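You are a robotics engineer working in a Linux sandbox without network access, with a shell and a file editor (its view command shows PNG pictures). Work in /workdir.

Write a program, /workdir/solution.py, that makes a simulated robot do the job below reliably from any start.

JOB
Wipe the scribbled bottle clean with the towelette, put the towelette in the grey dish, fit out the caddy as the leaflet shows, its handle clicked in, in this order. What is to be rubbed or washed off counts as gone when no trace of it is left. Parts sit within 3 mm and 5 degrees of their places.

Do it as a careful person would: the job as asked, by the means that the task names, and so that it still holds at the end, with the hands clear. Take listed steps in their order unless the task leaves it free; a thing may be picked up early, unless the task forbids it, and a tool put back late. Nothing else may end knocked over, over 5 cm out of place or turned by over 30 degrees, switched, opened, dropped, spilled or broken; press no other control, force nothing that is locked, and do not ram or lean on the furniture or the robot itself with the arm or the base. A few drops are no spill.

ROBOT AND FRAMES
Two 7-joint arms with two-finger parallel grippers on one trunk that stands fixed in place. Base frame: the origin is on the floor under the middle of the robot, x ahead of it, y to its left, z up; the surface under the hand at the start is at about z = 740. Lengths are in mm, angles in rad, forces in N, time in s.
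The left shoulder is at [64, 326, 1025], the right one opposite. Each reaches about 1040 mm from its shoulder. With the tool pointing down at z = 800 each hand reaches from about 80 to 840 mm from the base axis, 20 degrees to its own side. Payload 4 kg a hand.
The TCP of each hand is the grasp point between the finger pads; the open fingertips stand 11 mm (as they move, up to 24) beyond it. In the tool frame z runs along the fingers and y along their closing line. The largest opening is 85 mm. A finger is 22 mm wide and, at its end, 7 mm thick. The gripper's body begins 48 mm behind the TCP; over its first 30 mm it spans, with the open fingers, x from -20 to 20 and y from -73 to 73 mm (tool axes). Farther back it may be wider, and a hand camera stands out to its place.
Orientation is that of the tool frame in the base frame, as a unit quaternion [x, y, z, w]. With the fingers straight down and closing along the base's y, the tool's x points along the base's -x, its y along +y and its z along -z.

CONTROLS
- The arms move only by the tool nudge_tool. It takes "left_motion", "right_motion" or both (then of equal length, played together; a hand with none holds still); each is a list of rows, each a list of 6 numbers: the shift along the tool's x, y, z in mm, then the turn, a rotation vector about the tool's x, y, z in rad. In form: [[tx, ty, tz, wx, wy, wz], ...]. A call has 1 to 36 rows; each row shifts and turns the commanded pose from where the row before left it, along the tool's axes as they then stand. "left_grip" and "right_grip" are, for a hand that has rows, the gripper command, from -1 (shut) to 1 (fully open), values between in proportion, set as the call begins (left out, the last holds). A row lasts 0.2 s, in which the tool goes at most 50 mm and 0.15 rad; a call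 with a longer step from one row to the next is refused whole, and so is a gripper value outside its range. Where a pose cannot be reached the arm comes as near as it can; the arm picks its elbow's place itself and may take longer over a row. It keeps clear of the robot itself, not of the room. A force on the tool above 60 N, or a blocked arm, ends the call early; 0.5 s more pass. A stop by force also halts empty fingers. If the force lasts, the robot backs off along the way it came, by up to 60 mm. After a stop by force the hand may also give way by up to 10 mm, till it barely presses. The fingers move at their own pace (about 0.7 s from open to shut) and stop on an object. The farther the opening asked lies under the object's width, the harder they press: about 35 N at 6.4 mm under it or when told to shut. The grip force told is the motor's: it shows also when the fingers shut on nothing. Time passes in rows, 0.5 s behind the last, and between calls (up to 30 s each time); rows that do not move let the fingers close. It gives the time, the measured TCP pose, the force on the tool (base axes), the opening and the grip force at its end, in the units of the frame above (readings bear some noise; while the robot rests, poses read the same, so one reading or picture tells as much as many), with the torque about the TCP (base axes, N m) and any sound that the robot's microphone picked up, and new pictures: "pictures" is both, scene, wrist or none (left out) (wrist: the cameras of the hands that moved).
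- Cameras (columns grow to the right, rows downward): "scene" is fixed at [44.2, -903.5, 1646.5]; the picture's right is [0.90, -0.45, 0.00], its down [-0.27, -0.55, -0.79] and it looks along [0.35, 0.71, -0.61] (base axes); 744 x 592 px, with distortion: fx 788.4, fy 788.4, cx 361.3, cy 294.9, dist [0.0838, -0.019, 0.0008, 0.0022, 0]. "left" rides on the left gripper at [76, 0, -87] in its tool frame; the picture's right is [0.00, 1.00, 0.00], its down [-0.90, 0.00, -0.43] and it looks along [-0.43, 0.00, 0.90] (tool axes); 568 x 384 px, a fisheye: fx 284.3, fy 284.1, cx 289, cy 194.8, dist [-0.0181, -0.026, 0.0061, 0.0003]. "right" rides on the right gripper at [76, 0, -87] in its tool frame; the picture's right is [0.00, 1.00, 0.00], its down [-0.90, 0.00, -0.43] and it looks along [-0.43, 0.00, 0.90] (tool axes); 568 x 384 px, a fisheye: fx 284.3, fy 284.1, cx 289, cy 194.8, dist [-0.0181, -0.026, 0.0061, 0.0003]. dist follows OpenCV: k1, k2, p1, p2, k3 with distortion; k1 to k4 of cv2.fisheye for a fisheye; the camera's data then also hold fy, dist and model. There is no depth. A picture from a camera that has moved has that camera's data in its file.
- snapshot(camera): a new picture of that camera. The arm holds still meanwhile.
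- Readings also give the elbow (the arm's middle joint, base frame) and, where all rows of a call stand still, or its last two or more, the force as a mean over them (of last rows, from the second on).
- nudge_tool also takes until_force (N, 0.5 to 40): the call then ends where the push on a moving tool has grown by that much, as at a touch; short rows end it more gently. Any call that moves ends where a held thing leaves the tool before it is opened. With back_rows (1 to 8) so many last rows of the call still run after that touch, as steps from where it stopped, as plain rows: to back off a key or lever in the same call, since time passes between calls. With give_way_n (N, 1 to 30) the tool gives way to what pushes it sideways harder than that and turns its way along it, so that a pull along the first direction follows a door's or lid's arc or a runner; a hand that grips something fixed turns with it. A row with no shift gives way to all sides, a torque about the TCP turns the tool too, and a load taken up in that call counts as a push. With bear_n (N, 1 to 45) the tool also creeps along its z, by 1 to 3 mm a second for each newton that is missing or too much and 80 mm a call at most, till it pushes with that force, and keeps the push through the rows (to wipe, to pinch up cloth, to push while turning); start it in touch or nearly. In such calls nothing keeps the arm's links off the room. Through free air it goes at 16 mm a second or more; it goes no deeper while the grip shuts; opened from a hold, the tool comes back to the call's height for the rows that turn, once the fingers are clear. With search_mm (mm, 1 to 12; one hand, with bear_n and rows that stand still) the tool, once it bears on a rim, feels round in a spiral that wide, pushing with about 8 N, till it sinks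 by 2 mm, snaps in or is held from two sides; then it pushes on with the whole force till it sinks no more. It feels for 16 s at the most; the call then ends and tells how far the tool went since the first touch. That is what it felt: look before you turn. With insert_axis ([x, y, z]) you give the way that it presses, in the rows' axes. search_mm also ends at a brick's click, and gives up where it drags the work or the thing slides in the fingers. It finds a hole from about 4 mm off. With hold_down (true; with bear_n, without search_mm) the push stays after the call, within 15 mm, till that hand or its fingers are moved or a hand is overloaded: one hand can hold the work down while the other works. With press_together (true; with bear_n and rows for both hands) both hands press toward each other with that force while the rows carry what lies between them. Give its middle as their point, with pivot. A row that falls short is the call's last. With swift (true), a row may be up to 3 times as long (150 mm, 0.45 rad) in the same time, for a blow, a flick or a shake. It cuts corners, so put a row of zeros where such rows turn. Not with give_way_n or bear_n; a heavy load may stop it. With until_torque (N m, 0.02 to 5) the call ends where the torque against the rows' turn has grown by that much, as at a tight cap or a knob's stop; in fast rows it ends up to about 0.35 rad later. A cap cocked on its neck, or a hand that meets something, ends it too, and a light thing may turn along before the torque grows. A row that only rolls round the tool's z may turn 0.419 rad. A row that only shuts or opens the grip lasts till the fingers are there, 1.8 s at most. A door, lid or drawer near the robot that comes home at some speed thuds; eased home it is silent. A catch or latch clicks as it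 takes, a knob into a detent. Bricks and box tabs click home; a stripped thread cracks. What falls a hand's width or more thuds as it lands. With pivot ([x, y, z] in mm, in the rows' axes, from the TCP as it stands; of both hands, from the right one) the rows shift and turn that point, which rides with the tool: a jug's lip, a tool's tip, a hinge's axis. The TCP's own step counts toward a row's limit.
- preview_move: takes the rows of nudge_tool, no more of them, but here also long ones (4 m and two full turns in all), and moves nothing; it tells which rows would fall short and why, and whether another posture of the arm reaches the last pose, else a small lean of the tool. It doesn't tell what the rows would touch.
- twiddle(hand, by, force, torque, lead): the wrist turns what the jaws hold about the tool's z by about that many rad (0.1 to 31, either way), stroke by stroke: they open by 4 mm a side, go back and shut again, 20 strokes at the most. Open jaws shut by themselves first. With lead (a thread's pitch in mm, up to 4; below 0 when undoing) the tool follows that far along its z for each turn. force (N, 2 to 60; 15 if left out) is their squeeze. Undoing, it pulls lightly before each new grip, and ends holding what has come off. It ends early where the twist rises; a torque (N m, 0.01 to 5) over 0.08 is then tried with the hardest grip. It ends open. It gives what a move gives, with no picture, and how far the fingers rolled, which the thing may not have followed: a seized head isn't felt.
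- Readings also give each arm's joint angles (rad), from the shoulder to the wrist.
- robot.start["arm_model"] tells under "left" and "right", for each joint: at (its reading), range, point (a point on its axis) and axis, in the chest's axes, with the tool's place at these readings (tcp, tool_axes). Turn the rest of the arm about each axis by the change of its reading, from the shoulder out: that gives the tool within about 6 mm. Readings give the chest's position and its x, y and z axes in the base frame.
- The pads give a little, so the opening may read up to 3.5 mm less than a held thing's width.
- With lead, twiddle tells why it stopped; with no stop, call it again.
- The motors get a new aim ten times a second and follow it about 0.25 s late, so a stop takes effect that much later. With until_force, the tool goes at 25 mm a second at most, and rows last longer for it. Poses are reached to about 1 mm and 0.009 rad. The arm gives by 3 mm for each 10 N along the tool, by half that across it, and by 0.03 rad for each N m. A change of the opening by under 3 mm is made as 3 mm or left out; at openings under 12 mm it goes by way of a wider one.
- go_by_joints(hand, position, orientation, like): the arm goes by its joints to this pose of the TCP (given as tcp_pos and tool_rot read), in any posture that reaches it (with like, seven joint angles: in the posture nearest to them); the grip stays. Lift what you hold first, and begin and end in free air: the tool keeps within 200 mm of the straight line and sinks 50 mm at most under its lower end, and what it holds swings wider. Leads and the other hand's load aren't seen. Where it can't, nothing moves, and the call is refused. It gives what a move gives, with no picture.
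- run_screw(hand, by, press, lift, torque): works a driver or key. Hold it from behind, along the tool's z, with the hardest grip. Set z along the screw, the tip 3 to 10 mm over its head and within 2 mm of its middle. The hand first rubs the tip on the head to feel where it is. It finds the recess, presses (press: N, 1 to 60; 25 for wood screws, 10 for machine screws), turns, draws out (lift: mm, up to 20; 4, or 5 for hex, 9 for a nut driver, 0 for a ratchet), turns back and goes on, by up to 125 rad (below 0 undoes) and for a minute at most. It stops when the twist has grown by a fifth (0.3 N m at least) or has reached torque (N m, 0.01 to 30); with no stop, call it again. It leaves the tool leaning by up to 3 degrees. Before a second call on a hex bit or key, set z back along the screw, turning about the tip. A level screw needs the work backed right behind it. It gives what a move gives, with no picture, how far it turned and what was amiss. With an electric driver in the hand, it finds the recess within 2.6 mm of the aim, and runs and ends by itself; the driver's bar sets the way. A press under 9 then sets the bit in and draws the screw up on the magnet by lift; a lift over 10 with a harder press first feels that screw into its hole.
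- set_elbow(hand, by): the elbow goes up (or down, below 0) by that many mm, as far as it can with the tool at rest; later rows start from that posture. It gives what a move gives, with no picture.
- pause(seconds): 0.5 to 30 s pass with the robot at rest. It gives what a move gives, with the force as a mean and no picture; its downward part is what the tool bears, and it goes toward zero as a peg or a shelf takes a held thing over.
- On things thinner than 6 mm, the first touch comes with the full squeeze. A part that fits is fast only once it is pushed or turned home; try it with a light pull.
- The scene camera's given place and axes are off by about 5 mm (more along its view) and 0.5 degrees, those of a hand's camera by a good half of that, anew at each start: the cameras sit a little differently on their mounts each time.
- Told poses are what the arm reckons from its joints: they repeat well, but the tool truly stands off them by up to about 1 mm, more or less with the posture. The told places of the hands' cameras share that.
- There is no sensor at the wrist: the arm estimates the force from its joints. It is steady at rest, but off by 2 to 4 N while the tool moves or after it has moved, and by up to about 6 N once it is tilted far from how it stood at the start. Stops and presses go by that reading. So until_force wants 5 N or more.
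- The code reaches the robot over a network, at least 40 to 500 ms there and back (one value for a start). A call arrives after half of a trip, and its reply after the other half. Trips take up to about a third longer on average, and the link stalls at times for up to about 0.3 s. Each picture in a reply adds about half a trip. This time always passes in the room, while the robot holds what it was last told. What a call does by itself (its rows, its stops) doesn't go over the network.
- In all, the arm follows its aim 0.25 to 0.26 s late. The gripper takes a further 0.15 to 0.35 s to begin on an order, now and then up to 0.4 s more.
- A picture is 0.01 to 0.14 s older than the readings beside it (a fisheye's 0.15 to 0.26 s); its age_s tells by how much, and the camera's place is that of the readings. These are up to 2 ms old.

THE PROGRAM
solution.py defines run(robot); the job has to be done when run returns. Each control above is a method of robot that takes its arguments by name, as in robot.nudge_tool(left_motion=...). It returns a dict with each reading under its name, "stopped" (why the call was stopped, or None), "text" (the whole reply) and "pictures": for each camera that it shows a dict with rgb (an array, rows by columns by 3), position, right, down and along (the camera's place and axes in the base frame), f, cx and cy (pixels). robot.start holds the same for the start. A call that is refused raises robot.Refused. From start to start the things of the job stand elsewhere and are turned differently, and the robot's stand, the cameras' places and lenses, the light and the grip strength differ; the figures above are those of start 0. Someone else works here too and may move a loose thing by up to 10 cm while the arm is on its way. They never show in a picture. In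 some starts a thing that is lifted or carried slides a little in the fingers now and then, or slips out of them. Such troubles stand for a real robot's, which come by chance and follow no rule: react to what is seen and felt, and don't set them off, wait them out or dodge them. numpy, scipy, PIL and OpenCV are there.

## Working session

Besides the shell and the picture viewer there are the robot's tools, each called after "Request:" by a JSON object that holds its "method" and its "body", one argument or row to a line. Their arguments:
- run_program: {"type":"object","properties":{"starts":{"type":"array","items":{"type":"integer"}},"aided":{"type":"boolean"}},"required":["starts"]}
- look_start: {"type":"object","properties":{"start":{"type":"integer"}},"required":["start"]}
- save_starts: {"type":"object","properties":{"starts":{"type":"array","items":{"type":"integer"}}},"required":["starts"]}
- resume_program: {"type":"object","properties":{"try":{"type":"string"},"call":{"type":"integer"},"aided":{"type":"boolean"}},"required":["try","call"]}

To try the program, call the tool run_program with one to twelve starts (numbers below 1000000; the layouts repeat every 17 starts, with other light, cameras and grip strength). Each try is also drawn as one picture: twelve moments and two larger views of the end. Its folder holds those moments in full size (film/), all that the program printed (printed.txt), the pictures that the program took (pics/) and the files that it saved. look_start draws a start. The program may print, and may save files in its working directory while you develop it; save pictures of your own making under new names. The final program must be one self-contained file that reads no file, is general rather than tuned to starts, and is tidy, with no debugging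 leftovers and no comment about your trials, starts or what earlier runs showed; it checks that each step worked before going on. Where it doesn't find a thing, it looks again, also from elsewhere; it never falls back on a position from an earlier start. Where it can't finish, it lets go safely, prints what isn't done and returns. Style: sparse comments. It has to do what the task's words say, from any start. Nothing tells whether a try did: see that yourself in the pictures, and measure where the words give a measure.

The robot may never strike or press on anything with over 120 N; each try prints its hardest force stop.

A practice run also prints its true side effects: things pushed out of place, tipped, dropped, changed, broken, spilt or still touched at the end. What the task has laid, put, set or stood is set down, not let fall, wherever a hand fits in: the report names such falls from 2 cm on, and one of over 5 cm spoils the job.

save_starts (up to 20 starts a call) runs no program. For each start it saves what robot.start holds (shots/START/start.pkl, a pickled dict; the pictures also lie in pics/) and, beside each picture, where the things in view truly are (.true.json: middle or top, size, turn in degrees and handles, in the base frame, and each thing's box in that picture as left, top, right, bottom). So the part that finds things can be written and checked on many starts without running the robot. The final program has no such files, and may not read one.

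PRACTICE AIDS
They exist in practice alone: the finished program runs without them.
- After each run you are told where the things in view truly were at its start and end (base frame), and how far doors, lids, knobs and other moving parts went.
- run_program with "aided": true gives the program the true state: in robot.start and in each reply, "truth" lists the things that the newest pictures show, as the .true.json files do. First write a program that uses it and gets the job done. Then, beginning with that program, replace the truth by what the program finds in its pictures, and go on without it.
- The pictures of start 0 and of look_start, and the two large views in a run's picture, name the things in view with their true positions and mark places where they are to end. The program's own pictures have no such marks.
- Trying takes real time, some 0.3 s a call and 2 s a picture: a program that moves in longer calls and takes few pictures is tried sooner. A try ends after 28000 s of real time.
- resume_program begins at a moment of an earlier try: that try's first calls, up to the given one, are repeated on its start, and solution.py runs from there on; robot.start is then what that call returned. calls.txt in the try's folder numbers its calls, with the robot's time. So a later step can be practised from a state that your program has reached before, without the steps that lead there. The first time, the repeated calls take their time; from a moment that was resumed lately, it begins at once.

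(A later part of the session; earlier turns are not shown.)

```bash
cd /workdir/dev; cat src/50_plan.py src/55_handling.py
```

```text
# ---------------------------------------------------------------- planning

NUDGE_LIFT, TABLE_LIFT, SLOT_LIFT, LOOSE_LIFT, CADDY_LIFT = 3.0, 14.0, 30.0, 50.0, 82.0
SLIDE = 30.0
RELAY_COST = 3.0


def run_in(tool, length, count=6):
    return np.array([tool @ shift(0, 0, -d) for d in np.linspace(0, length, count)])


class Berth:
    """A pose of a thing, and what it costs each hand (rows) to hold it there by each grasp (columns).

    The costs go by reach at first; the room round a grasp is looked at only when that grasp is about to win.
    """

    def __init__(self, cell, thing, grasps, pose, lift, extra=0.0, leeway=0.0):
        self.cell, self.thing, self.grasps, self.pose, self.lift = cell, thing, grasps, pose, lift
        self.leeway = leeway
        self.tools = pose @ np.array([grasp.pose for grasp in grasps])
        backs = self.tools.copy()
        backs[:, :3, 3] -= self.tools[:, :3, 2] * [[grasp.run_in] for grasp in grasps]
        slack = np.array([np.min([hand.slack(T) for T in (self.tools, backs, raised(self.tools, lift))], 0)
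                          for hand in cell.hands])
        lean = np.arccos(np.clip(-self.tools[:, 2, 2], -1, 1))
        own = np.array([grasp.cost for grasp in grasps])
        self.cost = np.where(slack > 0.02, 5 * np.maximum(0.25 - slack, 0) + 0.2 * lean + own / 2, np.inf) + extra
        self.cost[[hand.load not in (None, thing) for hand in cell.hands]] = np.inf
        self.checked = np.zeros(self.cost.shape, bool)

    def room(self, hand, grasp):
        tool = self.pose @ grasp.pose
        rise = np.array([raised(tool, dz) for dz in np.linspace(0, self.lift, 4)])
        return min(hand.room(poses, opening, ignore=(self.thing,), apart=None).min()
                   for poses, opening in ((run_in(tool, grasp.run_in), grasp.opening), (rise, grasp.width)))

    def check(self, i, j):
        """Adds the cost of tight room; tells whether it was known already."""
        if self.checked[i, j]:
            return True
        room = self.room(self.cell.hands[i], self.grasps[j])
        self.cost[i, j] += 0.2 * max(7 - room, 0) if room > 0.4 - self.leeway else np.inf
        self.checked[i, j] = True
        return False

    def best(self, i, count):
        """The cheapest grasps of one hand."""
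        while True:
            order = [j for j in np.argsort(self.cost[i])[:count] if np.isfinite(self.cost[i, j])]
            if all([self.check(i, j) for j in order]):
                return order


def link(source, targets, thorough=True):
    """The cheapest carry from a berth to one of the targets: (cost, hand's index, grasp's index, target)."""
    while True:
        totals = source.cost + np.array([target.cost for target in targets])
        k, i, j = np.unravel_index(totals.argmin(), totals.shape)
        if not thorough or not np.isfinite(totals[k, i, j]) or source.check(i, j) and targets[k].check(i, j):
            return totals[k, i, j], i, j, targets[k]


def cheapest(options, price):
    """The option of least price, and that price. price(option, thorough) is a lower bound unless it is thorough."""
    bounds = [price(option, False) for option in options]
    best = np.inf, None
    for tried, k in enumerate(np.argsort(bounds)):
        if bounds[k] >= best[0] or tried > 12 and best[1] is not None:
            break
        best = min(best, (price(options[k], True), options[k]), key=lambda pair: pair[0])
    return best


class Planner(Cell):
    """Chooses hands, grasps and places to put things down between two grasps."""

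    def lift_of(self, thing):
        if thing in self.waiting:
            return SLOT_LIFT
        if self.over_caddy(thing):
            return NUDGE_LIFT if self.nearly_placed(thing) else CADDY_LIFT
        return LOOSE_LIFT if thing.play is LOOSE else TABLE_LIFT

    def nearest_place(self, thing):
        local = inverse(self.caddy.pose) @ thing.pose
        return min(self.places[thing], key=lambda place: gap(place, local)[1])

    def misfit(self, thing):
        """How far a thing is from its place, in mm and rad."""
        local, place = inverse(self.caddy.pose) @ thing.pose, self.nearest_place(thing)
        angle = tilt_of(local) if thing.round else gap(place, local)[1]
        return np.linalg.norm(carry(local, thing.middle) - carry(place, thing.middle)), angle

    def nearly_placed(self, thing):
        """Whether a toiletry stands in its own compartment."""
        return thing in self.bottles and tilt_of(thing.pose) < 0.1 and self.misfit(thing)[0] < 18

    def over_caddy(self, thing):
        return self.within_caddy(carry(thing.pose, thing.balls[:, :3])).any()

    def source(self, thing):
        """The berth that a thing is in; for a thing in hand, the grasp as measured is its last column."""
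        hand = self.holder(thing)
        if hand is None:
            failures = np.array([grasp.failures for grasp in thing.grasps])
            return Berth(self, thing, thing.grasps, thing.pose, self.lift_of(thing), 1.2 * failures, thing.leeway)
        held = copy.copy(hand.hold)
        held.pose = hand.grasp
        source = Berth(self, thing, [*thing.grasps, held], thing.pose, 0.0, np.inf)
        source.cost[self.hands.index(hand), -1] = 0.0
        source.checked[:] = True
        return source

    def targets(self, source, goals, lift, role):
        extra = np.array([1.2 * grasp.failures if grasp.role == role else np.inf for grasp in source.grasps])
        return [Berth(self, source.thing, source.grasps, pose, lift, extra + cost) for pose, cost in goals]

    def free_spots(self, thing, count=14):
        """Open places on the table, each with a cost, the best first."""
        spots = np.stack(np.meshgrid(np.arange(300, 760, 20), np.arange(-420, 421, 20), TABLE + 3), -1).reshape(-1, 3)
        room = np.minimum(self.distance(spots, np.zeros(len(spots)), (thing,), 0.0), self.inside_table(spots) - 30)
        cost = np.maximum(120 - room, 0) / 50 + np.linalg.norm(spots[:, :2] - (440, 0), axis=1) / 500
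        cost[room < 45] = np.inf
        chosen = []
        while len(chosen) < count and np.isfinite(cost.min()):
            chosen.append((spots[cost.argmin(), :2], cost.min()))
            cost[np.linalg.norm(spots[:, :2] - chosen[-1][0], axis=1) < 75] = np.inf
        return chosen

    def relays(self, source, rests):
        """Berths on the open table."""
        thing, berths = source.thing, []
        for spot, cost in self.free_spots(thing):
            cost += np.linalg.norm(spot - thing.centre[:2]) / 700 + 0.3 * self.random.random()
            for pose in np.concatenate([self.resting([spot], rest, thing.middle, 8) for rest in rests]):
                points = carry(pose, thing.balls[:, :3])
                free = self.distance(points, thing.balls[:, 3], (thing,), 0.0).min()
                if free > 15 and self.inside_table(points).min() > 30:
                    berths.append(Berth(self, thing, source.grasps, pose, TABLE_LIFT, cost / 2))
        return berths

    def plan(self, thing, goals, lift, role):
        """The next move toward one of the goals, each a pose and a cost.

        A move is (kind, hand, grasp, pose of the thing, the other hand's grasp).
        """
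        source = self.source(thing)
        goals = self.targets(source, goals, lift, role)
        upright_rest = thing in self.bottles

        def move(kind, carried):
            _, i, j, berth = carried
            return kind, self.hands[i], source.grasps[j], berth.pose, None

        direct = link(source, goals)
        if direct[0] < RELAY_COST:
            return move('goal', direct)
        if upright_rest:
            cost, relay = cheapest(self.relays(source, thing.rests[:1]), lambda berth, thorough:
                                   link(source, [berth], thorough)[0] + link(berth, goals, thorough)[0])
            if cost + 1 < direct[0]:
                return move('rest', link(source, [relay]))
        if np.isfinite(direct[0]) and (upright_rest or direct[0] < 2 * RELAY_COST):
            return move('goal', direct)
        handed = None if upright_rest else self.hand_over(source, goals)
        if handed:
            return handed
        if np.isfinite(direct[0]):
            return move('goal', direct)
        for rests in (thing.rests[:1], thing.rests[1:]):
            aside = self.aside(source, rests)
            if aside:
                return move('rest', aside)
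        handed = self.hand_over(source, self.relays(source, thing.rests)[::5]) if self.holder(thing) else None
        if handed:
            return handed
        self.stuck = thing
        raise NoWay(f'there is no way to move the {thing.name}')

    def aside(self, source, rests):
        """A carry to an open place where the thing is easy to take again."""
        def price(berth, thorough):
            choices = np.minimum(np.isfinite(berth.cost).mean(1), 0.4).sum()
            return link(source, [berth], thorough)[0] + 6 * (0.8 - choices)

        berth = cheapest(self.relays(source, rests), price)[1] if rests else None
        return berth and link(source, [berth])

    def dragging(self, thing):
        """A hand, its tool with shut fingertips on a lying thing, and a shift to more room; or None."""
        points, radii = carry(thing.pose, thing.balls[:, :3]), thing.balls[:, 3]
        grip = carry(thing.pose, (0, 0, 130)) if thing is self.handle else thing.centre
        above = carry(inverse(thing.pose), grip + 200 * UP)
        top = grip + (200 - min(box_hits(above, -thing.pose[2:3, :3], thing.boxes)[0], 200)) * UP
        if top[2] > TABLE + 65 or self.over_caddy(thing) and self.within_caddy(grip):
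            return None
        options = []
        for way in map(heading, np.arange(24) * math.pi / 12):
            free = np.array([self.distance(points + s * way, radii, (thing,), 0.0).min() for s in range(0, 121, 10)])
            for k in range(3, len(free)):
                if free[:k + 1].min() > min(free[0], 0) - 1.5 and self.inside_table(points + 10 * k * way).min() > 30:
                    gain = min(free[k], 40) - min(free[0], 40) - 0.1 * np.linalg.norm(top[:2] + 10 * k * way[:2] - (480, 0))
                    options.append((k - gain + 6 * self.random.random(), 10 * k * way))
        for _, pull in sorted(options, key=lambda option: option[0])[:40]:
            for hand in self.hands:
                lean = np.cross(heading(hand.bearing(top)), UP)
                for tool in [hanging(top, k * math.pi / 4, s * lean) for s in (0, 0.25, 0.5) for k in range(8)]:
                    tool = tool @ shift(0, 0, -tip_reach(0))
                    poses = np.array([shift(t * pull + dz * UP) @ tool for t in (0, 0.5, 1) for dz in (3, 50)])
                    if hand.load is None and hand.slack(poses).min() > 0.03:
                        if hand.room(poses, 0.0, ignore=(thing,), apart=None).min() > 2:
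                            return hand, tool, pull
        return None

    def hand_over(self, source, goals):
        """A move that passes the thing from one hand to the other, in the air."""
        options = []
        for i in (0, 1):
            takes = {k: goal.cost[1 - i, k] for goal in goals for k in goal.best(1 - i, 8)}
            options += [(source.cost[i, j] + cost, i, j, k) for j in source.best(i, 14) for k, cost in takes.items()]
        tries = 0
        for _, i, j, k in sorted(options):
            given, taken = source.grasps[j], source.grasps[k]
            if tries < 25 and self.fingers_apart(given, taken) > 3:
                tries += 1
                pose = self.meeting(source.thing, self.hands[i], given, taken)
                if pose is not None:
                    return 'pass', self.hands[i], given, pose, taken
        return None

    @staticmethod
    def fingers_apart(given, taken):
        """The least gap between two grippers while one comes in and the other goes."""
        def balls(grasp, opening, length):
            shape = hand_balls(opening)
            poses = run_in(grasp.pose, length, 4 if length else 1)
            return carry(poses, shape[:, :3]).reshape(-1, 3), np.tile(shape[:, 3], len(poses))

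        return min(ball_gaps(balls(a, a.width, 0), balls(b, b.opening, b.run_in)).min()
                   for a, b in ((given, taken), (taken, given)))

    def meeting(self, thing, giver, given, taken, count=4000):
        """A low pose in the air at which both hands reach the thing, or None."""
        taker, draw = giver.other, self.random
        between_tools = unit(given.pose[:3, 2] + taken.pose[:3, 2])
        level = Rotation.align_vectors([-UP], [between_tools])[0]
        turns = (Rotation.from_rotvec(draw.normal(size=(count, 3)) * (0.3, 0.3, 0))
                 * Rotation.from_rotvec(draw.uniform(-math.pi, math.pi, (count, 1)) * UP) * level)
        points = draw.uniform((350, -200, TABLE + 60), (620, 200, TABLE + 280), (count, 3))
        poses = stacked(turns, points - turns.apply(thing.middle))
        slack = np.min([hand.slack(poses @ grasp.pose @ shift(0, 0, -back))
                        for hand, grasp in ((giver, given), (taker, taken)) for back in (0, grasp.run_in)], 0)
        cost = 6 * np.maximum(0.3 - slack, 0) + (points[:, 2] - TABLE) / 150 + np.abs(points[:, 0] - 480) / 300
        for pose in [poses[k] for k in np.argsort(cost) if slack[k] > 0.06][:80]:
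            ways = [(hand, run_in(pose @ grasp.pose, grasp.run_in, 3), grasp.opening)
                    for hand, grasp in ((giver, given), (taker, taken))]
            if giver.room(ways[0][1][:1], given.width, thing, given.pose, apart=None)[0] < 25:
                continue
            if min(hand.room(*way, ignore=(thing,), apart=None).min() for hand, *way in ways) < 18:
                continue
            first, second = (hand.swept(*way) for hand, *way in ways)
            arm = first[1] > 35
            if ball_gaps((first[0][arm], first[1][arm]), second).min() > 25:
                return pose
        return None


# ---------------------------------------------------------------- taking and putting

class Handler(Planner):
    """Takes things and sets them down, and gets the hands out of trouble."""

    def observe(self, hand):
        view = self.look(hand)
        for thing in self.things:
            if thing.doubted:
                raise Trouble(f'the {thing.name} is not where it was')
        return view

    def take(self, hand, thing, grasp):
        """Closes the fingers on a thing, which may be in the other hand, and lifts it if it is not."""
        giver, lift = self.holder(thing), self.lift_of(thing)
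        back = shift(0, 0, -grasp.run_in)
        grasp.failures += 0.5
        for _ in range(3):
            hand.travel(thing.pose @ grasp.pose @ back, grasp.opening)
            self.observe(hand)
            if giver:
                self.check_grasp(giver)
            else:
                self.track(thing, 4)
            tool = thing.pose @ grasp.pose
            if gap(tool @ back, hand.aim)[0] < 5:
                break
        grasp.failures += 0.5
        way = run_in(tool, grasp.run_in)
        room = hand.room(way, grasp.opening, ignore=(thing,), apart=0.0 if giver else None).min()
        if room < -0.8 - thing.leeway or hand.slack(way).min() < 0:
            raise Trouble(f'the fingers do not get round the {thing.name}')
        if giver is None:
            hand.claim(way, grasp.opening, (thing,))
        hand.move(tool @ back)
        hand.settle(tool @ back, 1.0, 0.01, 2)
        blocked = hand.line(tool, speed=0.4, until_force=8) and gap(hand.at, tool)[0] > 5
        if not blocked:
            self.close_on(hand, grasp)
        if blocked or abs(hand.opening - grasp.width + 1) > min(5.5, 0.4 * grasp.width):
            hand.grip(grasp.opening)
            hand.line(hand.aim @ back, speed=0.5)
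            if giver is None:
                self.doubt(thing, self.count)
            raise Trouble(f'the {thing.name} was not met as expected')
        grasp.failures -= 1
        hand.load, hand.hold, hand.grasp, hand.pinch = thing, grasp, grasp.pose, hand.opening
        hand.wary, thing.leeway = thing is self.tube, 0.0
        for group in (self.waiting, self.fitted):
            if thing in group:
                group.remove(thing)
        if giver:
            self.release(giver)
        thing.moved(hand.at @ inverse(hand.grasp), self.count, IN_HAND)
        if giver is None:
            hand.move(raised(hand.aim, lift), speed=0.4)
            thing.pose = hand.at @ inverse(hand.grasp)
        hand.insist()

    @staticmethod
    def close_on(hand, grasp):
        """Fingers that reach for something flat slide along the table as they close."""
        tips = hand_balls(grasp.width)
        low = (carry(hand.aim, tips[:, :3])[:, 2] - tips[:, 3]).min() - TABLE
        if low < 2.5 and hand.aim[2, 2] < -0.8:
            hand.send([hand.aim] * 5, bear_n=5)
            hand.send([hand.aim] * 7, 0.0, bear_n=5)
        else:
            hand.grip(0.0)
        if hand.reading('finger_force') < 15:
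            hand.send([hand.aim] * 3)

    @staticmethod
    def release(hand):
        if hand.other.load is not hand.load:
            hand.claim(run_in(hand.aim, hand.hold.run_in), hand.hold.opening, (hand.load,))
        hand.load, hand.busy = None, False
        hand.grip(hand.hold.opening)
        if hand.opening < hand.hold.opening - 4:
            hand.send([hand.aim] * 3)
        hand.move(hand.aim @ shift(0, 0, -hand.hold.run_in), speed=0.6)

    def hover(self, hand, place, height, base=None):
        """Brings the load over a place, which may be given in the frame of a base, and returns that place."""
        thing = hand.load
        hand.hold.failures += 1
        pose = place if base is None else base.pose @ place
        for _ in range(3):
            hand.travel(raised(pose, height) @ hand.grasp)
            hand.insist()
            self.observe(hand)
            if base:
                self.track(base, 1)
                pose = base.pose @ place
            self.check_grasp(hand, hand.wary)
            hand.wary = False
            distance, angle = gap(raised(pose, height), thing.pose)
            if distance < 5 and angle < 0.05:
                break
        tools = np.array([raised(pose, dz) @ hand.grasp for dz in (0, height / 2, height)])
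        if hand.slack(tools).min() < 0 or hand.room(tools, hand.opening, apart=None).min() < -1:
            raise Trouble(f'the {thing.name} sits badly in the fingers')
        hand.hold.failures -= 1
        hand.claim(tools, hand.hold.opening, (thing,))
        hand.move(tools[-1], speed=0.5)
        return pose

    @staticmethod
    def lower(hand, pose, past, force=6):
        """Lowers the load till it touches, at most so far past a pose. Returns how high over it it then is."""
        hand.line(raised(pose, -past) @ hand.grasp, speed=0.3, until_force=force)
        hand.insist()
        return (hand.at @ inverse(hand.grasp))[2, 3] - pose[2, 3]

    def set_down(self, hand, pose):
        thing = hand.load
        self.hover(hand, pose, TABLE_LIFT + SLIDE)
        if self.lower(hand, pose, 15) > 12:
            hand.wary = True
            hand.move(raised(hand.aim, 20), speed=0.5)
            raise Trouble(f'something is in the way of the {thing.name}')
        thing.moved(pose, self.count, STANDING)
        self.release(hand)
        self.observe(hand)
        self.track(thing)

    def pass_on(self, giver, pose, taken):
        thing = giver.load
        giver.travel(pose @ giver.grasp)
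        giver.insist()
        giver.busy = True
        self.observe(giver)
        self.check_grasp(giver)
        if gap(thing.pose, pose)[1] > 0.1 and giver.slack((pose @ giver.grasp)[None])[0] > 0:
            giver.travel(pose @ giver.grasp)
            self.observe(giver)
        self.take(giver.other, thing, taken)

    def advance(self, thing, move):
        """Makes a planned move. Returns the hand if it now holds the thing fit for the goal."""
        kind, hand, grasp, pose, taken = move
        if hand.load is None:
            self.take(hand, thing, grasp)
        if kind == 'rest':
            self.set_down(hand, pose)
        elif kind == 'pass':
            self.pass_on(hand, pose, taken)
        return hand if kind == 'goal' else None

    def forget_load(self, hand):
        """The load has left the fingers and lies somewhere under them."""
        if hand.load is self.bundle:
            thing, self.towelette.pose = self.towelette, shift(*hand.at[:2, 3], TABLE)
        else:
            thing, hand.load.pose = hand.load, hand.at @ inverse(hand.grasp)
        hand.load = None
        self.doubt(thing, self.count)

    def withdraw(self, hand):
        """Gets a hand out from between things."""
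        doubted = [thing for thing in self.things if thing.doubted]
        low = hand.at[2, 3] < TABLE + 200
        if not low or hand.room(hand.at[None], hand.opening, hand.load, hand.grasp, doubted)[0] > 12 and hand.load:
            return
        ways = [raised(hand.aim, 45)] if hand.load else [hand.aim @ shift(0, 0, -70), raised(hand.aim, 60)]
        for goal in ways:
            if hand.slack(goal[None])[0] > 0 and hand.room(goal[None], hand.opening, ignore=doubted, apart=0.0)[0] > 0:
                hand.line(goal, speed=0.5)
                return

    def recover(self):
        for hand in self.hands:
            hand.busy = False
            if hand.load is not None and not hand.holding():
                self.forget_load(hand)
        for hand in self.hands:
            self.withdraw(hand)
            hand.mind_elbow()
            if hand.load is not None and (hand.astray or hand.load is self.stuck):
                self.stuck = None
                self.unload(hand)
        thing, self.stuck = self.stuck, None
        if thing is not None:
            self.dislodge(thing)

    def dislodge(self, thing):
        """Drags a thing that the fingers cannot get round into the open; failing that, they may brush past."""
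        thing.leeway = min(thing.leeway + 1.5, 6.0)
        drag = self.dragging(thing)
        if drag:
            hand, tool, pull = drag
            hand.travel(raised(tool, 50), 0.0)
            hand.claim(np.array([tool, shift(pull) @ tool]), 0.0, (thing,))
            if hand.line(raised(tool, -8), speed=0.3, until_force=6):
                hand.send([hand.aim] * 3, bear_n=8)
                hand.line(shift(pull) @ hand.aim, speed=0.15, bear_n=8)
                thing.pose = shift((hand.at - tool)[:3, 3] * (1, 1, 0)) @ thing.pose
            hand.line(raised(hand.aim, 70), speed=0.5)
        self.doubt(thing, self.count)

    def unload(self, hand):
        """Lowers whatever is in the fingers onto an open place till it touches, and lets go."""
        thing = hand.load
        drop = (carry(hand.aim @ inverse(hand.grasp), thing.balls[:, :3])[:, 2] - thing.balls[:, 3]).min() - TABLE
        middle = carry(hand.aim @ inverse(hand.grasp), thing.middle)
        for spot, _ in self.free_spots(thing):
            goal = shift(*spot - middle[:2], 60 - drop) @ hand.aim
            if hand.slack(np.array([goal, raised(goal, -70)])).min() > 0:
                try:
                    hand.travel(goal)
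                except NoWay:
                    continue
                break
        hand.line(raised(hand.aim, TABLE + 12 - hand.aim[2, 3]), speed=0.4, until_force=6)
        self.forget_load(hand)
        hand.astray = False
        self.release(hand)
```

```bash
cd /workdir/dev; cat src/60_wiping.py
```

```text
# ---------------------------------------------------------------- wiping

SLOPE = math.radians(30)
STROKE = (32.0, 88.0)
CLOTH_PINCH = 3.0


def wiper(bottle_pose, x, z, height, spin):
    """The tool pose with the fingertips so high over a point of the bottle's front, leant to follow its curve."""
    face = frame((x, -16 - height, z), (0, 0, -1), unit((-0.009 * x, 1, 0)))
    return bottle_pose @ face @ turn(0, 0, spin) @ shift(0, 0, -tip_reach(CLOTH_PINCH))


class Wiper(Handler):
    """The right hand holds the bottle aslant on the table, and the left hand rubs it with the towelette."""

    def __init__(self, robot):
        super().__init__(robot)
        self.passes = 0
        self.clean = False

    def marked(self, view, pose):
        """The points (x, z) of scribble and of print on the bottle's front, or None if the view does not show it."""
        response, clear = self.sights(self.scribbled, [view])[0].marks(pose)
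        if clear[(FACE_Z > STROKE[0]) & (FACE_Z < STROKE[1])].mean() < 0.6:
            return None
        rows, columns = np.nonzero(ndimage.binary_opening(response > 0.12, np.ones((2, 2))))
        points = np.c_[FACE_X[columns], FACE_Z[rows]]
        return points[points[:, 1] > 26], points[np.abs(points[:, 1] - 18) < 8]

    def find_scribble(self):
        """Turns the model of the bottle so that its front is the marked side."""
        thing, blank = self.scribbled, []
        for face in sorted((np.eye(4), FLIP), key=lambda face: -(thing.pose @ face)[0, 1]):
            pose = thing.pose @ face
            points = carry(pose, [(x, -18, z) for x in (-12, 12) for z in (10, 45, 85)])
            view = self.peek(points, 200, (0.5, 0.75, 1.0), yaw_of(pose) - math.pi / 2)
            self.track(thing)
            for side in (np.eye(4), FLIP):
                marks = self.marked(view, thing.pose @ side)
                if marks and sum(map(len, marks)) > 300:
                    thing.pose, thing.front_known = thing.pose @ side, True
                    return
                blank += [side] if marks else []
        if not blank:
            raise Trouble('the sides of the scribbled bottle cannot be seen')
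        thing.pose, thing.front_known = thing.pose @ blank[0] @ FLIP, True

    def wiping_spin(self, pose):
        """How the left hand is best turned for a bottle in this pose, and what that costs."""
        best = np.inf, 0.0
        for spin in (0.0, 0.4, -0.4):
            poses = np.array([wiper(pose, 0, z, height, spin) for z, height in ((32, 0), (88, 0), (20, 90))])
            slack = self.left.slack(poses).min()
            if slack > 0.08:
                room = self.left.room(poses, CLOTH_PINCH, ignore=(self.scribbled, self.towelette), apart=None).min()
                cost = 5 * max(0.25 - slack, 0) + abs(spin) + (max(30 - room, 0) / 15 if room > 12 else np.inf)
                best = min(best, (cost, spin))
        return best

    def stations(self):
        """Poses for wiping, each with a cost that leaves the holding to the right hand."""
        thing, found = self.scribbled, []
        grasps = np.array([grasp.pose for grasp in thing.grasps if grasp.role == WIPE])
        poses = np.array([upright(x, y, TABLE, yaw) @ turn(SLOPE - math.pi / 2, 0, 0) @ shift(0, -16, 0)
                          for x in range(330, 680, 25) for y in range(-300, 261, 25)
                          for yaw in np.arange(1.3, 4.6, 0.15)])
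        slack = np.minimum(self.right.slack(poses @ grasps[0]), self.left.slack(poses @ wiper(np.eye(4), 0, 60, 0, 0)))
        keep = (self.inside_table(poses[:, :3, 3]) > 70) & (slack > 0.1)
        poses, slack = poses[keep], slack[keep]
        points = carry(poses, thing.balls[:, :3]).reshape(-1, 3)
        free = self.distance(points, np.tile(thing.balls[:, 3], len(poses)), (thing, self.towelette), 0.0)
        free = free.reshape(len(poses), -1).min(1)
        costs = np.maximum(70 - free, 0) / 25 + np.maximum(130 - self.inside_table(poses[:, :3, 3]), 0) / 80
        for k in np.argsort(costs + 5 * np.maximum(0.25 - slack, 0) + 0.5 * self.random.random(len(costs))):
            if free[k] > 25 and len(found) < 120:
                cost = costs[k] + self.wiping_spin(poses[k])[0]
                found += [(poses[k], np.array([[np.inf], [cost / 2]]))] if np.isfinite(cost) else []
        if not found:
            raise NoWay('there is no room for wiping')
        return found

    def wipe(self):
        """One move toward a clean bottle; tells whether it is clean."""
        thing = self.scribbled
        if self.clean:
            return True
        try:
            if not thing.front_known and (self.holder(thing) or tilt_of(thing.pose) > 0.1):
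                self.stand_up(thing)
                return False
            if not thing.front_known:
                self.find_scribble()
            move = self.plan(thing, self.stations(), 20.0, WIPE)
        except NoWay:
            if self.left.load is self.bundle:
                self.lay_towelette_aside()
            raise
        if move[0] == 'goal' and self.left.load is None:
            self.take_towelette()
        elif self.advance(thing, move):
            self.prop(move[3])
            self.rub()
        return False

    def prop(self, pose):
        """Rests the foot of the bottle on the table, to bear the rubbing."""
        self.hover(self.right, pose, 20.0)
        if self.lower(self.right, pose, 5) > 12:
            raise Trouble('something is in the way of the bottle')
        self.right.busy = True

    def scribble_left(self):
        """Follows the propped bottle, which gives a little in the fingers, and returns the marks on it."""
        hand, thing = self.right, self.scribbled
        hand.insist()
        view = self.observe(hand)
        sights, pose = self.sights(thing, [view]), raised(thing.pose, TABLE - thing.pivot[2, 3])
        foot = frame(carry(pose, (0, 16, 0)), unit(pose[:3, 0] * (1, 1, 0)), UP)
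        pose = self.adjust([(sights, pose, foot, PROPPED)], (9, 5, 3, 2))[0]
        marks = self.marked(view, pose)
        if marks is None or not self.borne_out(sights, pose):
            hand.wary = True
            raise Trouble('the bottle does not lie right for wiping')
        thing.pose, hand.grasp = pose, inverse(pose) @ hand.at
        return marks[0]

    def rub(self):
        """Rubs the whole front, then what is left until no trace shows, and then all of it once more."""
        thing, whole = self.scribbled, True
        marks = self.scribble_left()
        if len(marks) < 80 and not self.passes:
            thing.front_known = False
            raise Trouble('the scribble is not on this side')
        spin = self.wiping_spin(thing.pose)[1]
        while not self.clean:
            if self.passes == 14:
                raise GiveUp('the scribble does not come off')
            spare = len(marks) < 6
            if whole or spare:
                self.strokes(np.linspace(-13, 13, 5), STROKE, spin)
            else:
                (x0, z0), (x1, z1) = np.percentile(marks, (3, 97), 0) + ((-3, -9), (3, 9))
                lanes = np.linspace(x0, x1, 2 + round((x1 - x0) / 8)) + (0, 1.5, -1.5)[self.passes % 3]
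                self.strokes(lanes, np.clip((z0, z1), (STROKE[0], STROKE[0] + 15), (STROKE[1] - 15, STROKE[1])), spin)
            self.passes += 1
            marks, whole = self.scribble_left(), False
            self.clean = spare and len(marks) < 6
        self.right.busy = False

    def strokes(self, lanes, ends, spin):
        """Rubs to and fro along each lane; the rests at the ends let the push even out."""
        hand, pose = self.left, self.scribbled.pose
        away, start = wiper(pose, 0, 20, 90, spin), min(np.mean(ends), 60)
        hand.travel(away)
        hand.insist()
        hand.move(wiper(pose, lanes[0], start, 60, spin), wiper(pose, lanes[0], start, 18, spin), speed=0.4)
        try:
            if not hand.line(wiper(pose, lanes[0], start, -10, spin), until_force=5):
                raise Trouble('the towelette does not meet the bottle')
            for x in lanes:
                height = -16 - carry(inverse(pose) @ hand.aim, (0, 0, tip_reach(CLOTH_PINCH)))[1]
                keys = [wiper(pose, x, z, height, spin) for z in (ends[1], ends[1], ends[0], ends[0], ends[1])]
                hand.move(*keys, speed=0.3, bear_n=8)
                self.right.insist()
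        finally:
            hand.line(hand.aim @ shift(0, 0, -50), away, speed=0.5)
        hand.insist()

    def stand_up(self, thing):
        """One move toward a bottle that stands on the open table."""
        source = self.source(thing)
        for rests in (thing.rests[:1], thing.rests[1:]):
            carried = self.aside(source, rests)
            if carried:
                _, i, j, berth = carried
                self.advance(thing, ('rest', self.hands[i], source.grasps[j], berth.pose, None))
                return
        self.stuck = thing
        raise NoWay(f'there is no way to stand the {thing.name} up')

    def cloth_pose(self, point, yaw, period, opening, height):
        """The left tool over a point, with the fingertips so high and turned by yaw, as far as that matters."""
        poses = np.array([hanging((*point[:2], TABLE + height + tip_reach(opening)), yaw + k * period, lean)
                          for lean in [(0, 0, 0)] + [s * np.cross(heading(self.left.bearing(point)), UP)
                                                     for s in (0.2, 0.4)]
                          for k in range(round(2 * math.pi / period))])
        slack = np.minimum(self.left.slack(poses), self.left.slack(raised(poses, 120)))
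        room = self.left.room(raised(poses, 12), opening, ignore=(self.towelette,), apart=None)
        costs = 5 * np.maximum(0.3 - slack, 0) + np.maximum(12 - room, 0) / 5 + 20 * (1 + poses[:, 2, 2])
        costs[(slack < 0.02) | (room < 2)] = np.inf
        return poses[costs.argmin()] if np.isfinite(costs.min()) else None

    def take_towelette(self):
        """Pinches a fold up in the middle of the towelette."""
        hand, cloth = self.left, self.towelette
        for looked in (False, True):
            tool = self.cloth_pose(cloth.centre, yaw_of(cloth.pose), math.pi / 2, 50, 7)
            if tool is None:
                tool = self.cloth_pose(cloth.centre, 0.0, math.pi / 8, 50, 7)
            if tool is None:
                raise NoWay('the towelette is out of reach')
            hand.travel(raised(tool, 130), 50.0)
            if not looked:
                middle = self.cloth_heap(cloth.pose, [self.observe(hand)])
                if middle is None:
                    self.doubt(cloth, self.count - 1)
                    raise Trouble('the towelette is not where it was')
                cloth.pose = upright(*middle[:2], TABLE, yaw_of(cloth.pose))
        hand.move(raised(tool, 20))
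        hand.line(tool, speed=0.3, until_force=6)
        hand.send([hand.aim] * 5, bear_n=6)
        hand.send([hand.aim] * 7, 0.0, bear_n=6)
        hand.line(raised(hand.aim, 120), speed=0.6)
        if hand.opening < 0.7:
            self.doubt(cloth, self.count)
            raise Trouble('the towelette was not caught')
        hand.load, hand.pinch, cloth.pose = self.bundle, min(hand.opening, 2.0), None
        hand.grasp = shift(0, 0, 52 + tip_reach(CLOTH_PINCH)) @ DOWN

    def drop_towelette(self, tool, floor):
        """Lowers the towelette to the tool pose, lets go and looks at it."""
        hand = self.left
        hand.move(raised(tool, 40), speed=0.5)
        hand.line(tool, speed=0.3, until_force=8)
        hand.insist()
        hand.load = None
        hand.grip(50.0)
        self.towelette.moved(upright(*tool[:2, 3], floor, yaw_of(tool @ DOWN)), self.count, STANDING)
        hand.move(raised(tool, 140), speed=0.5)

    def lay_towelette_aside(self):
        for spot, _ in self.free_spots(self.towelette):
            tool = self.cloth_pose(spot, 0.0, math.pi / 4, CLOTH_PINCH, 8)
            if tool is not None:
                self.left.travel(raised(tool, 100))
                self.drop_towelette(tool, TABLE)
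                return

    def put_towelette_away(self):
        """One move toward the towelette in the dish; tells whether it lies there."""
        hand, dish = self.left, self.dish
        if hand.load is None:
            if self.towelette_in_dish():
                return True
            self.take_towelette()
        for looked in (False, True):
            tool = self.cloth_pose(dish.centre, yaw_of(dish.pose), math.pi, CLOTH_PINCH, 11)
            if tool is None:
                tool = self.cloth_pose(dish.centre, yaw_of(dish.pose), math.pi / 4, CLOTH_PINCH, 11)
            if tool is None:
                raise NoWay('the dish is out of reach')
            hand.travel(raised(tool, 100 if looked else 170))
            hand.insist()
            if not looked:
                self.observe(hand)
                self.track(dish, 1)
        self.drop_towelette(tool, TABLE + 3)
        return False

    def towelette_in_dish(self):
        """Whether something bright covers the floor of the dish and nothing pale hangs over its rim."""
        dish, cloth = self.dish, self.towelette
        if np.linalg.norm(cloth.centre[:2] - dish.centre[:2]) > 70:
            return False
        view = self.peek(dish.centre, 270, (1.5, 1.3), ignore=(cloth, dish))
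        dish.doubted = cloth.doubted = False
        self.track(dish, 1)
        x, y = np.meshgrid(np.arange(-124, 125, 2.0), np.arange(-102, 103, 2.0))
        points = np.dstack([x, y, np.full(x.shape, 22.0)])
        outside = box_distance(points, column(94.4, 72.2, -50, 90, 14))
        sight = Sight(view, dish, [thing for thing in self.things if thing not in (dish, cloth)])
        rgb, shown = sight.skin(dish.pose, points, UP)
        u, v, _ = view.project(carry(dish.pose, points))
        pale = (View.match[view.code(u, v), PALE] > 0.5) & (coarse(sight.trust, u, v) > 0.5) & (shown > 0)
        spilling = ndimage.binary_opening(pale & (outside > 4) & (outside < 24), np.ones((3, 3))).sum() * 4
        levels = rgb[(outside < -14) & (shown > 0), 1]
        covered = len(levels) and (levels > 1.22 * np.percentile(levels, 20)).mean() > 0.12
        return bool(covered) and spilling < 120
```

```bash
cd /workdir/dev; cat src/70_fitting.py src/80_main.py; cat devlog.py hook.py nowipe.py onlywipe.py
```

```text
# ---------------------------------------------------------------- fitting out the caddy

HANDLE_LIFT = LUG_TOP - HANDLE_SEAT + 9


class Fitter(Wiper):
    """Fits out the caddy in the leaflet's order: dividers, back row, front row, handle."""

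    def __init__(self, robot):
        super().__init__(robot)
        self.order = [*self.dividers, *self.bottles, self.handle]
        self.tries = dict.fromkeys(self.order, 0)
        self.reviewed = self.clicked = False

    def lay_out(self):
        """The places in the caddy's frame, with the front row toward the robot."""
        front = np.eye(4) if self.caddy.pose[:2, 1] @ self.caddy.pose[:2, 3] > 0 else FLIP
        places = [shift(0, 0, CADDY_FLOOR), *(upright(x, 0, CADDY_FLOOR, math.pi / 2) for x in (38, -38)),
                  *(shift(x, y, CADDY_FLOOR) for y in (35.2, -35.2) for x in (-76.3, 0, 76.3)),
                  shift(0, 0, HANDLE_SEAT)]
        for thing, place in zip(self.order, places):
            turns = 1 if thing is self.oil else 16 if thing.round else 2
            self.places[thing] = [front @ place @ turn(0, 0, 2 * math.pi * k / turns) for k in range(turns)]

    def sits_well(self, thing, share=1.0):
        """The limits widen toward those of the job with every try."""
        distance, angle = self.misfit(thing)
        share *= 1 + 0.06 * np.clip(self.tries[thing] - 1, 0, 6)
        return distance < 2.0 * share and angle < 0.055 * share

    def read_label(self, thing):
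        """Turns the model of the hair oil so that its label is where the pictures show it."""
        angles = np.radians(np.arange(0, 360, 2))
        normals = np.c_[np.sin(angles), -np.cos(angles), 0 * angles]
        band = 19 * normals + np.arange(42, 70, 2)[:, None, None] * UP
        label = np.where(np.abs(wrap(angles[:, None] - angles)) < math.radians(55), 1, -1)

        def turned(views):
            votes = np.zeros(len(angles))
            for sight in self.sights(thing, views):
                square = sight.skin(thing.pose, band, normals)[1]
                chances = View.match[sight.view.code(*sight.view.project(carry(thing.pose, band))[:2])]
                votes += (np.maximum(square - 0.15, 0) * (chances[..., CREAM] - chances[..., GREEN])).sum(0)
            angle = wrap(angles[ndimage.gaussian_filter1d(label @ votes, 1.5, mode='wrap').argmax()])
            thing.pose = thing.pose @ turn(0, 0, angle)
            return abs(angle)

        turned(self.views_of(thing))
        views = []
        for _ in range(3):
            points = carry(thing.pose, [(0, -21, 45), (-17, -13, 55), (17, -13, 55), (0, -21, 70)])
            views.append(self.peek(points, 190, (0.5, 0.75, 1.0), yaw_of(thing.pose) - math.pi / 2))
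            self.track(thing)
            if turned(views) < 0.6:
                break
        thing.front_known = True

    def next_thing(self):
        """What is in a hand or astray in the caddy comes first."""
        open_ = [thing for thing in self.order if thing not in self.fitted]
        urgent = [thing for thing in open_ if self.holder(thing)]
        urgent += [thing for thing in open_[::-1] if thing not in self.waiting and self.over_caddy(thing)]
        return (urgent + open_ + [None])[0]

    def fit_out(self):
        """One move toward the finished caddy; tells whether it is finished."""
        thing = self.next_thing()
        if thing is None:
            return self.clicked or self.press_handle()
        held = self.holder(thing)
        if self.tries[thing] > 11:
            raise GiveUp(f'the {thing.name} does not get into its place')
        close = self.nearly_placed(thing) or self.over_caddy(thing) and self.sits_well(thing, 3)
        if close and not held and (thing.front_known or thing is not self.oil) and self.inspect(thing):
            return False
        if thing is self.oil and not thing.front_known:
            if held or tilt_of(thing.pose) > 0.1 or self.over_caddy(thing):
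                self.stand_up(thing)
            else:
                self.read_label(thing)
        elif thing is self.handle and not held and not self.reviewed:
            self.review()
        else:
            places = [self.nearest_place(thing)] if self.nearly_placed(thing) else self.places[thing]
            goals = [(self.caddy.pose @ place, 0.0) for place in places]
            move = self.plan(thing, goals, self.hovering(thing), SEAT)
            place = inverse(self.caddy.pose) @ move[3]
            hand = self.advance(thing, move)
            if hand:
                (self.seat_handle if thing is self.handle else self.seat)(hand, place)
        return False

    def hovering(self, thing):
        """How high over its place a thing is brought."""
        if thing is self.handle:
            return HANDLE_LIFT + 6
        if self.nearly_placed(thing):
            return NUDGE_LIFT
        return CADDY_LIFT + (SLIDE if thing in self.bottles else SLIDE / 3)

    def inspect(self, thing):
        """Measures a thing in the caddy from two new sides, and counts it as fitted if it sits well."""
        views = []
        for _ in range(2):
            top = carry(thing.pose, thing.middle * (1, 1, 1.8))
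            views.append(self.peek(top, 210, (1.2, 0.95), unlike=views, ignore=(thing,)))
        self.track(self.caddy, 2, 2)
        self.track(thing, 2, 2)
        if self.sits_well(thing):
            self.fitted.append(thing)
        return thing in self.fitted

    def review(self):
        """Measures all the toiletries once more, and reopens those that no longer sit well."""
        views = []
        for _ in range(2):
            views.append(self.peek(carry(self.caddy.pose, (0, 0, 100)), 230, (1.25, 1.1), unlike=views,
                                   ignore=(self.caddy, *self.fitted)))
        self.track(self.caddy, 2, 2)
        for thing in self.bottles:
            self.track(thing, 2, 2)
            if not self.sits_well(thing, 1.1):
                self.fitted.remove(thing)
        self.reviewed = True

    def seat(self, hand, place):
        """Lowers a divider into its channels or a toiletry into its compartment."""
        thing, height = hand.load, self.hovering(hand.load)
        self.tries[thing] += 1
        self.reviewed = False
        if height == NUDGE_LIFT:
            pose = self.caddy.pose @ place
        else:
            pose, height = self.hover(hand, place, height, self.caddy), 73.0 if thing in self.dividers else 7.0
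        if not hand.line(raised(pose, height) @ hand.grasp, speed=0.3, until_force=7):
            hand.settle(raised(pose, height) @ hand.grasp, 0.6, 0.005, 3)
        hand.insist()
        high = self.lower(hand, pose, 5 if thing in self.dividers else 18, 6)
        if thing in self.dividers and 1.2 < high < 55:
            hand.send([hand.aim] * (5 if high < 4 else 12), bear_n=12 if high < 4 else 18)
            high = (hand.at @ inverse(hand.grasp))[2, 3] - pose[2, 3]
        if high > (14 if thing in self.dividers else 24):
            hand.hold.failures += 0.5
            hand.wary = True
            hand.move(raised(pose, CADDY_LIFT) @ hand.grasp, speed=0.4)
            raise Trouble(f'the {thing.name} did not go in')
        thing.moved(pose, self.count, IN_CADDY if thing in self.dividers else STANDING)
        self.release(hand)
        if thing in self.dividers and high < 1.8:
            self.fitted.append(thing)
        self.observe(hand)
        self.track(self.caddy, 1)

    def sight_pins(self, hand):
        """The other hand's camera measures how the handle's pins stand over the lugs."""
        caddy, views = self.caddy, []
        near = caddy.pose if (hand.other.rest[:3, 3] - caddy.centre) @ caddy.pose[:3, 0] > 0 else caddy.pose @ FLIP
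        hand.busy = True
        self.observe(hand)
        for x, side in ((-124.5, None), (124.5, yaw_of(near) + 0.75), (124.5, yaw_of(near) - 0.75)):
            points = carry(near, [(x, 0, LUG_TOP + dz) for dz in (2, 15, 30)])
            with contextlib.suppress(NoWay):
                views.append(self.peek(points, 180, (0.55, 0.8, 1.05), side, views, (self.handle,)))
        self.track(caddy, 1 + len(views), 1 + len(views))
        self.check_grasp(hand)
        hand.busy = False

    def seat_handle(self, hand, place):
        """Guides the pins into the lugs and presses them home."""
        handle, caddy = self.handle, self.caddy
        self.tries[handle] += 1
        pose = self.hover(hand, place, self.hovering(handle), caddy)
        hand.settle(raised(pose, HANDLE_LIFT) @ hand.grasp)
        self.sight_pins(hand)
        pose = caddy.pose @ place
        hand.line(raised(pose, HANDLE_LIFT - 4) @ hand.grasp, speed=0.3)
        hand.settle(raised(pose, HANDLE_LIFT - 4) @ hand.grasp, 0.45, 0.004, 6)
        high = self.lower(hand, pose, 4, 8)
        if 12 < high < 22:
            hand.send([hand.aim] * 3, bear_n=10, search_mm=4, insert_axis=(-hand.aim[2, :3]).tolist())
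            hand.aim = hand.at
            high = (hand.at @ inverse(hand.grasp))[2, 3] - pose[2, 3]
        if high > 9:
            hand.hold.failures += 0.3
            hand.move(raised(pose, HANDLE_LIFT + 6) @ hand.grasp, speed=0.4)
            raise Trouble('the handle did not go in')
        self.sounds = []
        for force in (20, 30):
            if not self.heard_click():
                hand.send([hand.aim] * 7, bear_n=force, insert_axis=(-hand.aim[2, :3]).tolist())
        self.clicked = self.heard_click()
        handle.moved(pose, self.count, IN_CADDY)
        self.fitted.append(handle)
        self.release(hand)

    def heard_click(self):
        return any(word in sound for sound in self.sounds for word in ('snap', 'click'))

    def press_handle(self):
        """Presses on the bar with shut fingertips until the handle clicks."""
        handle = self.handle
        self.fitted.remove(handle)
        if not self.inspect(handle):
            return False
        self.sounds = []
        for x in (0, 75, -75):
            top = carry(handle.pose, (x, 0, 138.5))
            options = [(hand, hanging(top, yaw_of(handle.pose) + yaw, lean * handle.pose[:3, 0])
                        @ shift(0, 0, -tip_reach(0)))
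                       for lean in (0, 0.15, -0.15) for hand in self.hands for yaw in (math.pi / 2, -math.pi / 2)]
            hand, tool = max(options, key=lambda option: min(option[0].slack(raised(option[1], 30)[None])[0], 0.15))
            hand.travel(raised(tool, 30), 0.0)
            hand.line(raised(tool, -6), speed=0.3, until_force=6)
            for force in (35, 45):
                if not self.heard_click():
                    hand.send([hand.aim] * 8, bear_n=force, insert_axis=(-hand.aim[2, :3]).tolist())
            hand.move(raised(tool, 45), speed=0.5)
            if self.heard_click():
                self.clicked = True
                return True
        raise GiveUp('the handle was not heard to click in')


# ---------------------------------------------------------------- the job

class Job(Fitter):
    def persist(self, step, moves):
        """Repeats a step until it tells that it is done, and puts right what goes wrong on the way."""
        troubles = 0
        for _ in range(moves):
            try:
                if troubles:
                    self.recover()
                self.clear_doubts()
                if step():
                    return
                troubles = 0
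            except Trouble as trouble:
                print(f'Trying again: {trouble}')
                troubles += 1
                if troubles > 9:
                    break
        raise GiveUp('it did not work after many tries')

    def look_round(self):
        self.survey()
        self.lay_out()
        return True

    def put_bottle_down(self):
        """Stands the wiped bottle up where it can be taken for the caddy later."""
        thing = self.scribbled
        if self.holder(thing):
            self.stand_up(thing)
        return not self.holder(thing)

    def let_go(self):
        """Puts down whatever is held, and takes the hands away."""
        self.recover()
        for hand in self.hands:
            if hand.load is self.bundle:
                self.lay_towelette_aside()
            elif hand.load is not None:
                self.unload(hand)
        for hand in self.hands:
            if not hand.parked:
                hand.park()
        return True

    def work(self):
        steps = [('finding the things', self.look_round, 3),
                 ('wiping the bottle', self.wipe, 40),
                 ('putting the bottle down', self.put_bottle_down, 8),
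                 ('putting the towelette in the dish', self.put_towelette_away, 14),
                 ('fitting out the caddy', self.fit_out, 90)]
        for thing in self.order:
            thing.grasps = grasps_of(thing)
        try:
            while steps:
                self.persist(*steps[0][1:])
                steps.pop(0)
        except GiveUp as reason:
            print(f'Not done: {"; ".join(step[0] for step in steps)} ({reason}).')
        else:
            print('The job is done.')
        for _ in range(3):
            try:
                return self.let_go()
            except Trouble as trouble:
                print(f'The hands are not clear yet: {trouble}')


def run(robot):
    Job(robot).work()


# ---- development tracing (never in the final file)
_DEPTH = [0]
def _truth(job):
    out = getattr(job, '_truth', {}); job._truth = out; k = 0
    names = {'scribbled bottle':'conditioner bottle','hair oil bottle':'hair oil','bath foam bottle':'bath foam','hand cream tube':'hand cream','deodorant stick':'deodorant','talc shaker':'talc','carrying handle':'handle','toiletry caddy':'caddy','grey dish':'dish','divider stand':'stand'}
    seen = {}
    for t in job.reply.get('truth', []):
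        if 'centre' in t: seen.setdefault(names.get(t['name'], t['name']), []).append(t)
    return seen
def _err(job, thing):
    if thing.pose is None: return 'none'
    c = thing.centre; s = f'{c.round()} y{math.degrees(yaw_of(thing.pose)):.0f} t{math.degrees(tilt_of(thing.pose)):.0f}'
    ts = _truth(job).get('short divider' if 'short' in thing.name else thing.name)
    if ts:
        t = min(ts, key=lambda t: np.linalg.norm(c-t['centre']))
        s += f" ERR {(c-t['centre']).round(1)} {wrap(math.degrees(yaw_of(thing.pose))-t.get('yaw',0), 360 if 'oil' in thing.name else 180):.1f} t{t.get('tilt')}"
    return s
def _short(a):
    if isinstance(a, Thing): return a.name
    if isinstance(a, Hand): return a.side
    if isinstance(a, Grasp): return f'<{a.role} c{a.cost:.1f} w{a.width:.0f}>'
    if isinstance(a, np.ndarray): return f'{a[:3,3].round()}' if a.shape == (4, 4) else 'arr'
    if isinstance(a, (tuple, list)): return '(' + ' '.join(_short(x) for x in a[:5]) + ')' if len(a) < 6 else 'list'
    if isinstance(a, View): return f'view{a.number}'
    if isinstance(a, float): return f'{a:.2f}'
    return str(a)[:20]
def _p(*a): print(' '.join(' '.join(map(str, a)).split()).replace('[ ', '[').replace('. ', ' ').replace('.]', ']').join((' '*(len(a[0])-len(a[0].lstrip())), '')))
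def _trace(name, after=None, enter=True):
    f = getattr(Job, name); static = isinstance(next(c.__dict__[name] for c in Job.__mro__ if name in c.__dict__), staticmethod)
    def g(job, *a, **k):
        head = f"{' '*_DEPTH[0]}[{len(job.robot.log)}] {name} {' '.join(_short(x) for x in a if isinstance(x, (Thing, Hand, Grasp)))}"
        if enter: print(head)
        _snap(job, name+' '+' '.join(x.name for x in a if isinstance(x, Thing)))
        _DEPTH[0] += 1; note = job.robot.note; job.robot.note = name+' '+' '.join(x.name for x in a if isinstance(x, Thing))
        try:
            r = f(*a, **k) if static else f(job, *a, **k)
        except Exception as e:
            if not enter: print(head, 'RAISED', e)
            raise
        finally:
            _DEPTH[0] -= 1; job.robot.note = note
        if after or not enter: (print if name == 'survey' else _p)(head if not enter else '  '*_DEPTH[0]+'=', '->', after(job, r, *a) if after else _short(r))
        return r
    setattr(Job, name, g)
for _n in ('take', 'set_down', 'pass_on', 'seat', 'seat_handle', 'press_handle', 'recover', 'unload', 'take_towelette', 'drop_towelette', 'rub', 'let_go'): _trace(_n)
for _n in ('plan', 'lower', 'marked', 'towelette_in_dish', 'inspect', 'review'): _trace(_n, enter=False)
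_trace('survey', lambda j, r: '\n    '+'\n    '.join(t.name+' '+_err(j, t) for t in j.things))
_trace('track', lambda j, r, t, *a: _err(j, t)+(' misfit %.1f %.1f' % (j.misfit(t)[0], math.degrees(j.misfit(t)[1])) if t in j.places and j.over_caddy(t) else ''), False)
_trace('side_view'); _trace('check_grasp', lambda j, r, h, *a: _err(j, h.load)+f' slid {(inverse(h.grasp) @ h.hold.pose)[:3,3].round(1)} {np.degrees(rotvec(inverse(h.grasp) @ h.hold.pose)).round(1)}', False)
_trace('locate', lambda j, r, t: _err(j, t)+(' LOOSE' if t.play is LOOSE else ''))
_trace('hunt', lambda j, r, *a: f'{_short(r[0])} {r[2]}', False)
_trace('read_label', lambda j, r, t: _err(j, t))
_trace('find_scribble', lambda j, r: _err(j, j.scribbled))
_trace('doubt', lambda j, r, *a: '', False)
_trace('close_on', lambda j, r, h, g: f'{h.opening} {h.reading("finger_force")} {h.force}', False)
def _snap(job, label):
    name = lambda t: t and t.name
    plays = {id(v): k for k, v in globals().items() if k in ('STANDING', 'IN_SLOT', 'IN_CADDY', 'IN_HAND', 'LOOSE')}
    job.robot.snaps.append((len(job.robot.log), label, dict(
        things={t.name: (t.pose, t.since, plays.get(id(t.play)), t.doubted, t.front_known) for t in job.things},
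        hands={h.side: (h.aim, name(h.load), h.grasp, h.hold and dict(h.hold.__dict__), h.pinch, h.busy) for h in job.hands},
        cams={s: (c.correction, c.gain) for s, c in job.cameras.items()}, views=[v.number for v in job.views], count=job.count,
        waiting=[t.name for t in job.waiting], fitted=[t.name for t in job.fitted], walls=list(job.walls), table=job.table_sides,
        places={t.name: p for t, p in job.places.items()})))
_add_view = Job.add_view
def _av(job, camera, picture, tcp, balls):
    v = _add_view(job, camera, picture, tcp, balls)
    job.robot.shots[v.number] = (len(job.robot.log)-1, [s for s, c in job.cameras.items() if c is camera][0], tcp, balls, v.gain)
    _snap(job, f'view {v.number}'); return v
Job.add_view = _av
for _n in ('peek', 'tour'):
    def _w(f, n):
        def g(job, *a, **k):
            _snap(job, n); return f(job, *a, **k)
        return g
    setattr(Job, _n, _w(getattr(Job, _n), _n))
_travel = Hand.travel
def _tv(hand, goal, *a, **k):
    try:
        return _travel(hand, goal, *a, **k)
    except NoWay as e:
        _snap(hand.cell, 'noway'); hand.cell.robot.snaps[-1][2]['goal'] = (hand.side, goal); print('   NOWAY', len(hand.cell.robot.log), e, hand.at[:3, 3].round(), goal[:3, 3].round()); raise
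Hand.travel = _tv

# ---- development logging
import pickle as _pickle, time as _time, traceback as _tb
_LIMIT = globals().get('_LIMIT', [750])
class _Logged:
    def __init__(s, robot):
        s._r = robot; s.Refused = robot.Refused; s.start = robot.start; s.log = []; s.note = ''; s.snaps = []; s.shots = {}
        s._add('start', {}, robot.start)
    def _add(s, name, kw, r):
        d = {k: v for k, v in r.items() if k not in ('pictures',)}
        d['pictures'] = {c: {k: v for k, v in p.items() if k != 'rgb'} for c, p in r.get('pictures', {}).items()}
        s.log.append((name, kw, d, s.note))
    def __getattr__(s, name):
        f = getattr(s._r, name)
        def g(**kw):
            if len(s.log) > _LIMIT[0]: raise SystemError('dev call limit')
            r = f(**kw); s._add(name, kw, r)
            if len(s.log) % 100 == 0: s.save()
            return r
        return g
    def save(s):
        _pickle.dump(s.log, open('log.pkl', 'wb')); _pickle.dump((s.snaps, s.shots), open('snaps.pkl', 'wb'))
_run = run
def run(robot):
    r = _Logged(robot)
    np.set_printoptions(suppress=True, precision=2, linewidth=200)
    import sys, io
    out = sys.stdout; sys.stdout = open('out.txt', 'w', buffering=1); t0 = _time.time()
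    try:
        _run(r)
    except Exception:
        _tb.print_exc(file=sys.stdout)
    finally:
        r.save(); sys.stdout.close(); sys.stdout = out
        print('real', round(_time.time() - t0), 'cpu', round(_time.process_time()), ''.join(open('out.txt').readlines()[-2:])[-300:])
Job.wipe = Job.put_towelette_away = lambda job: True
_LIMIT = [560]
Job.fit_out = lambda job: True
_LIMIT = [220]
```

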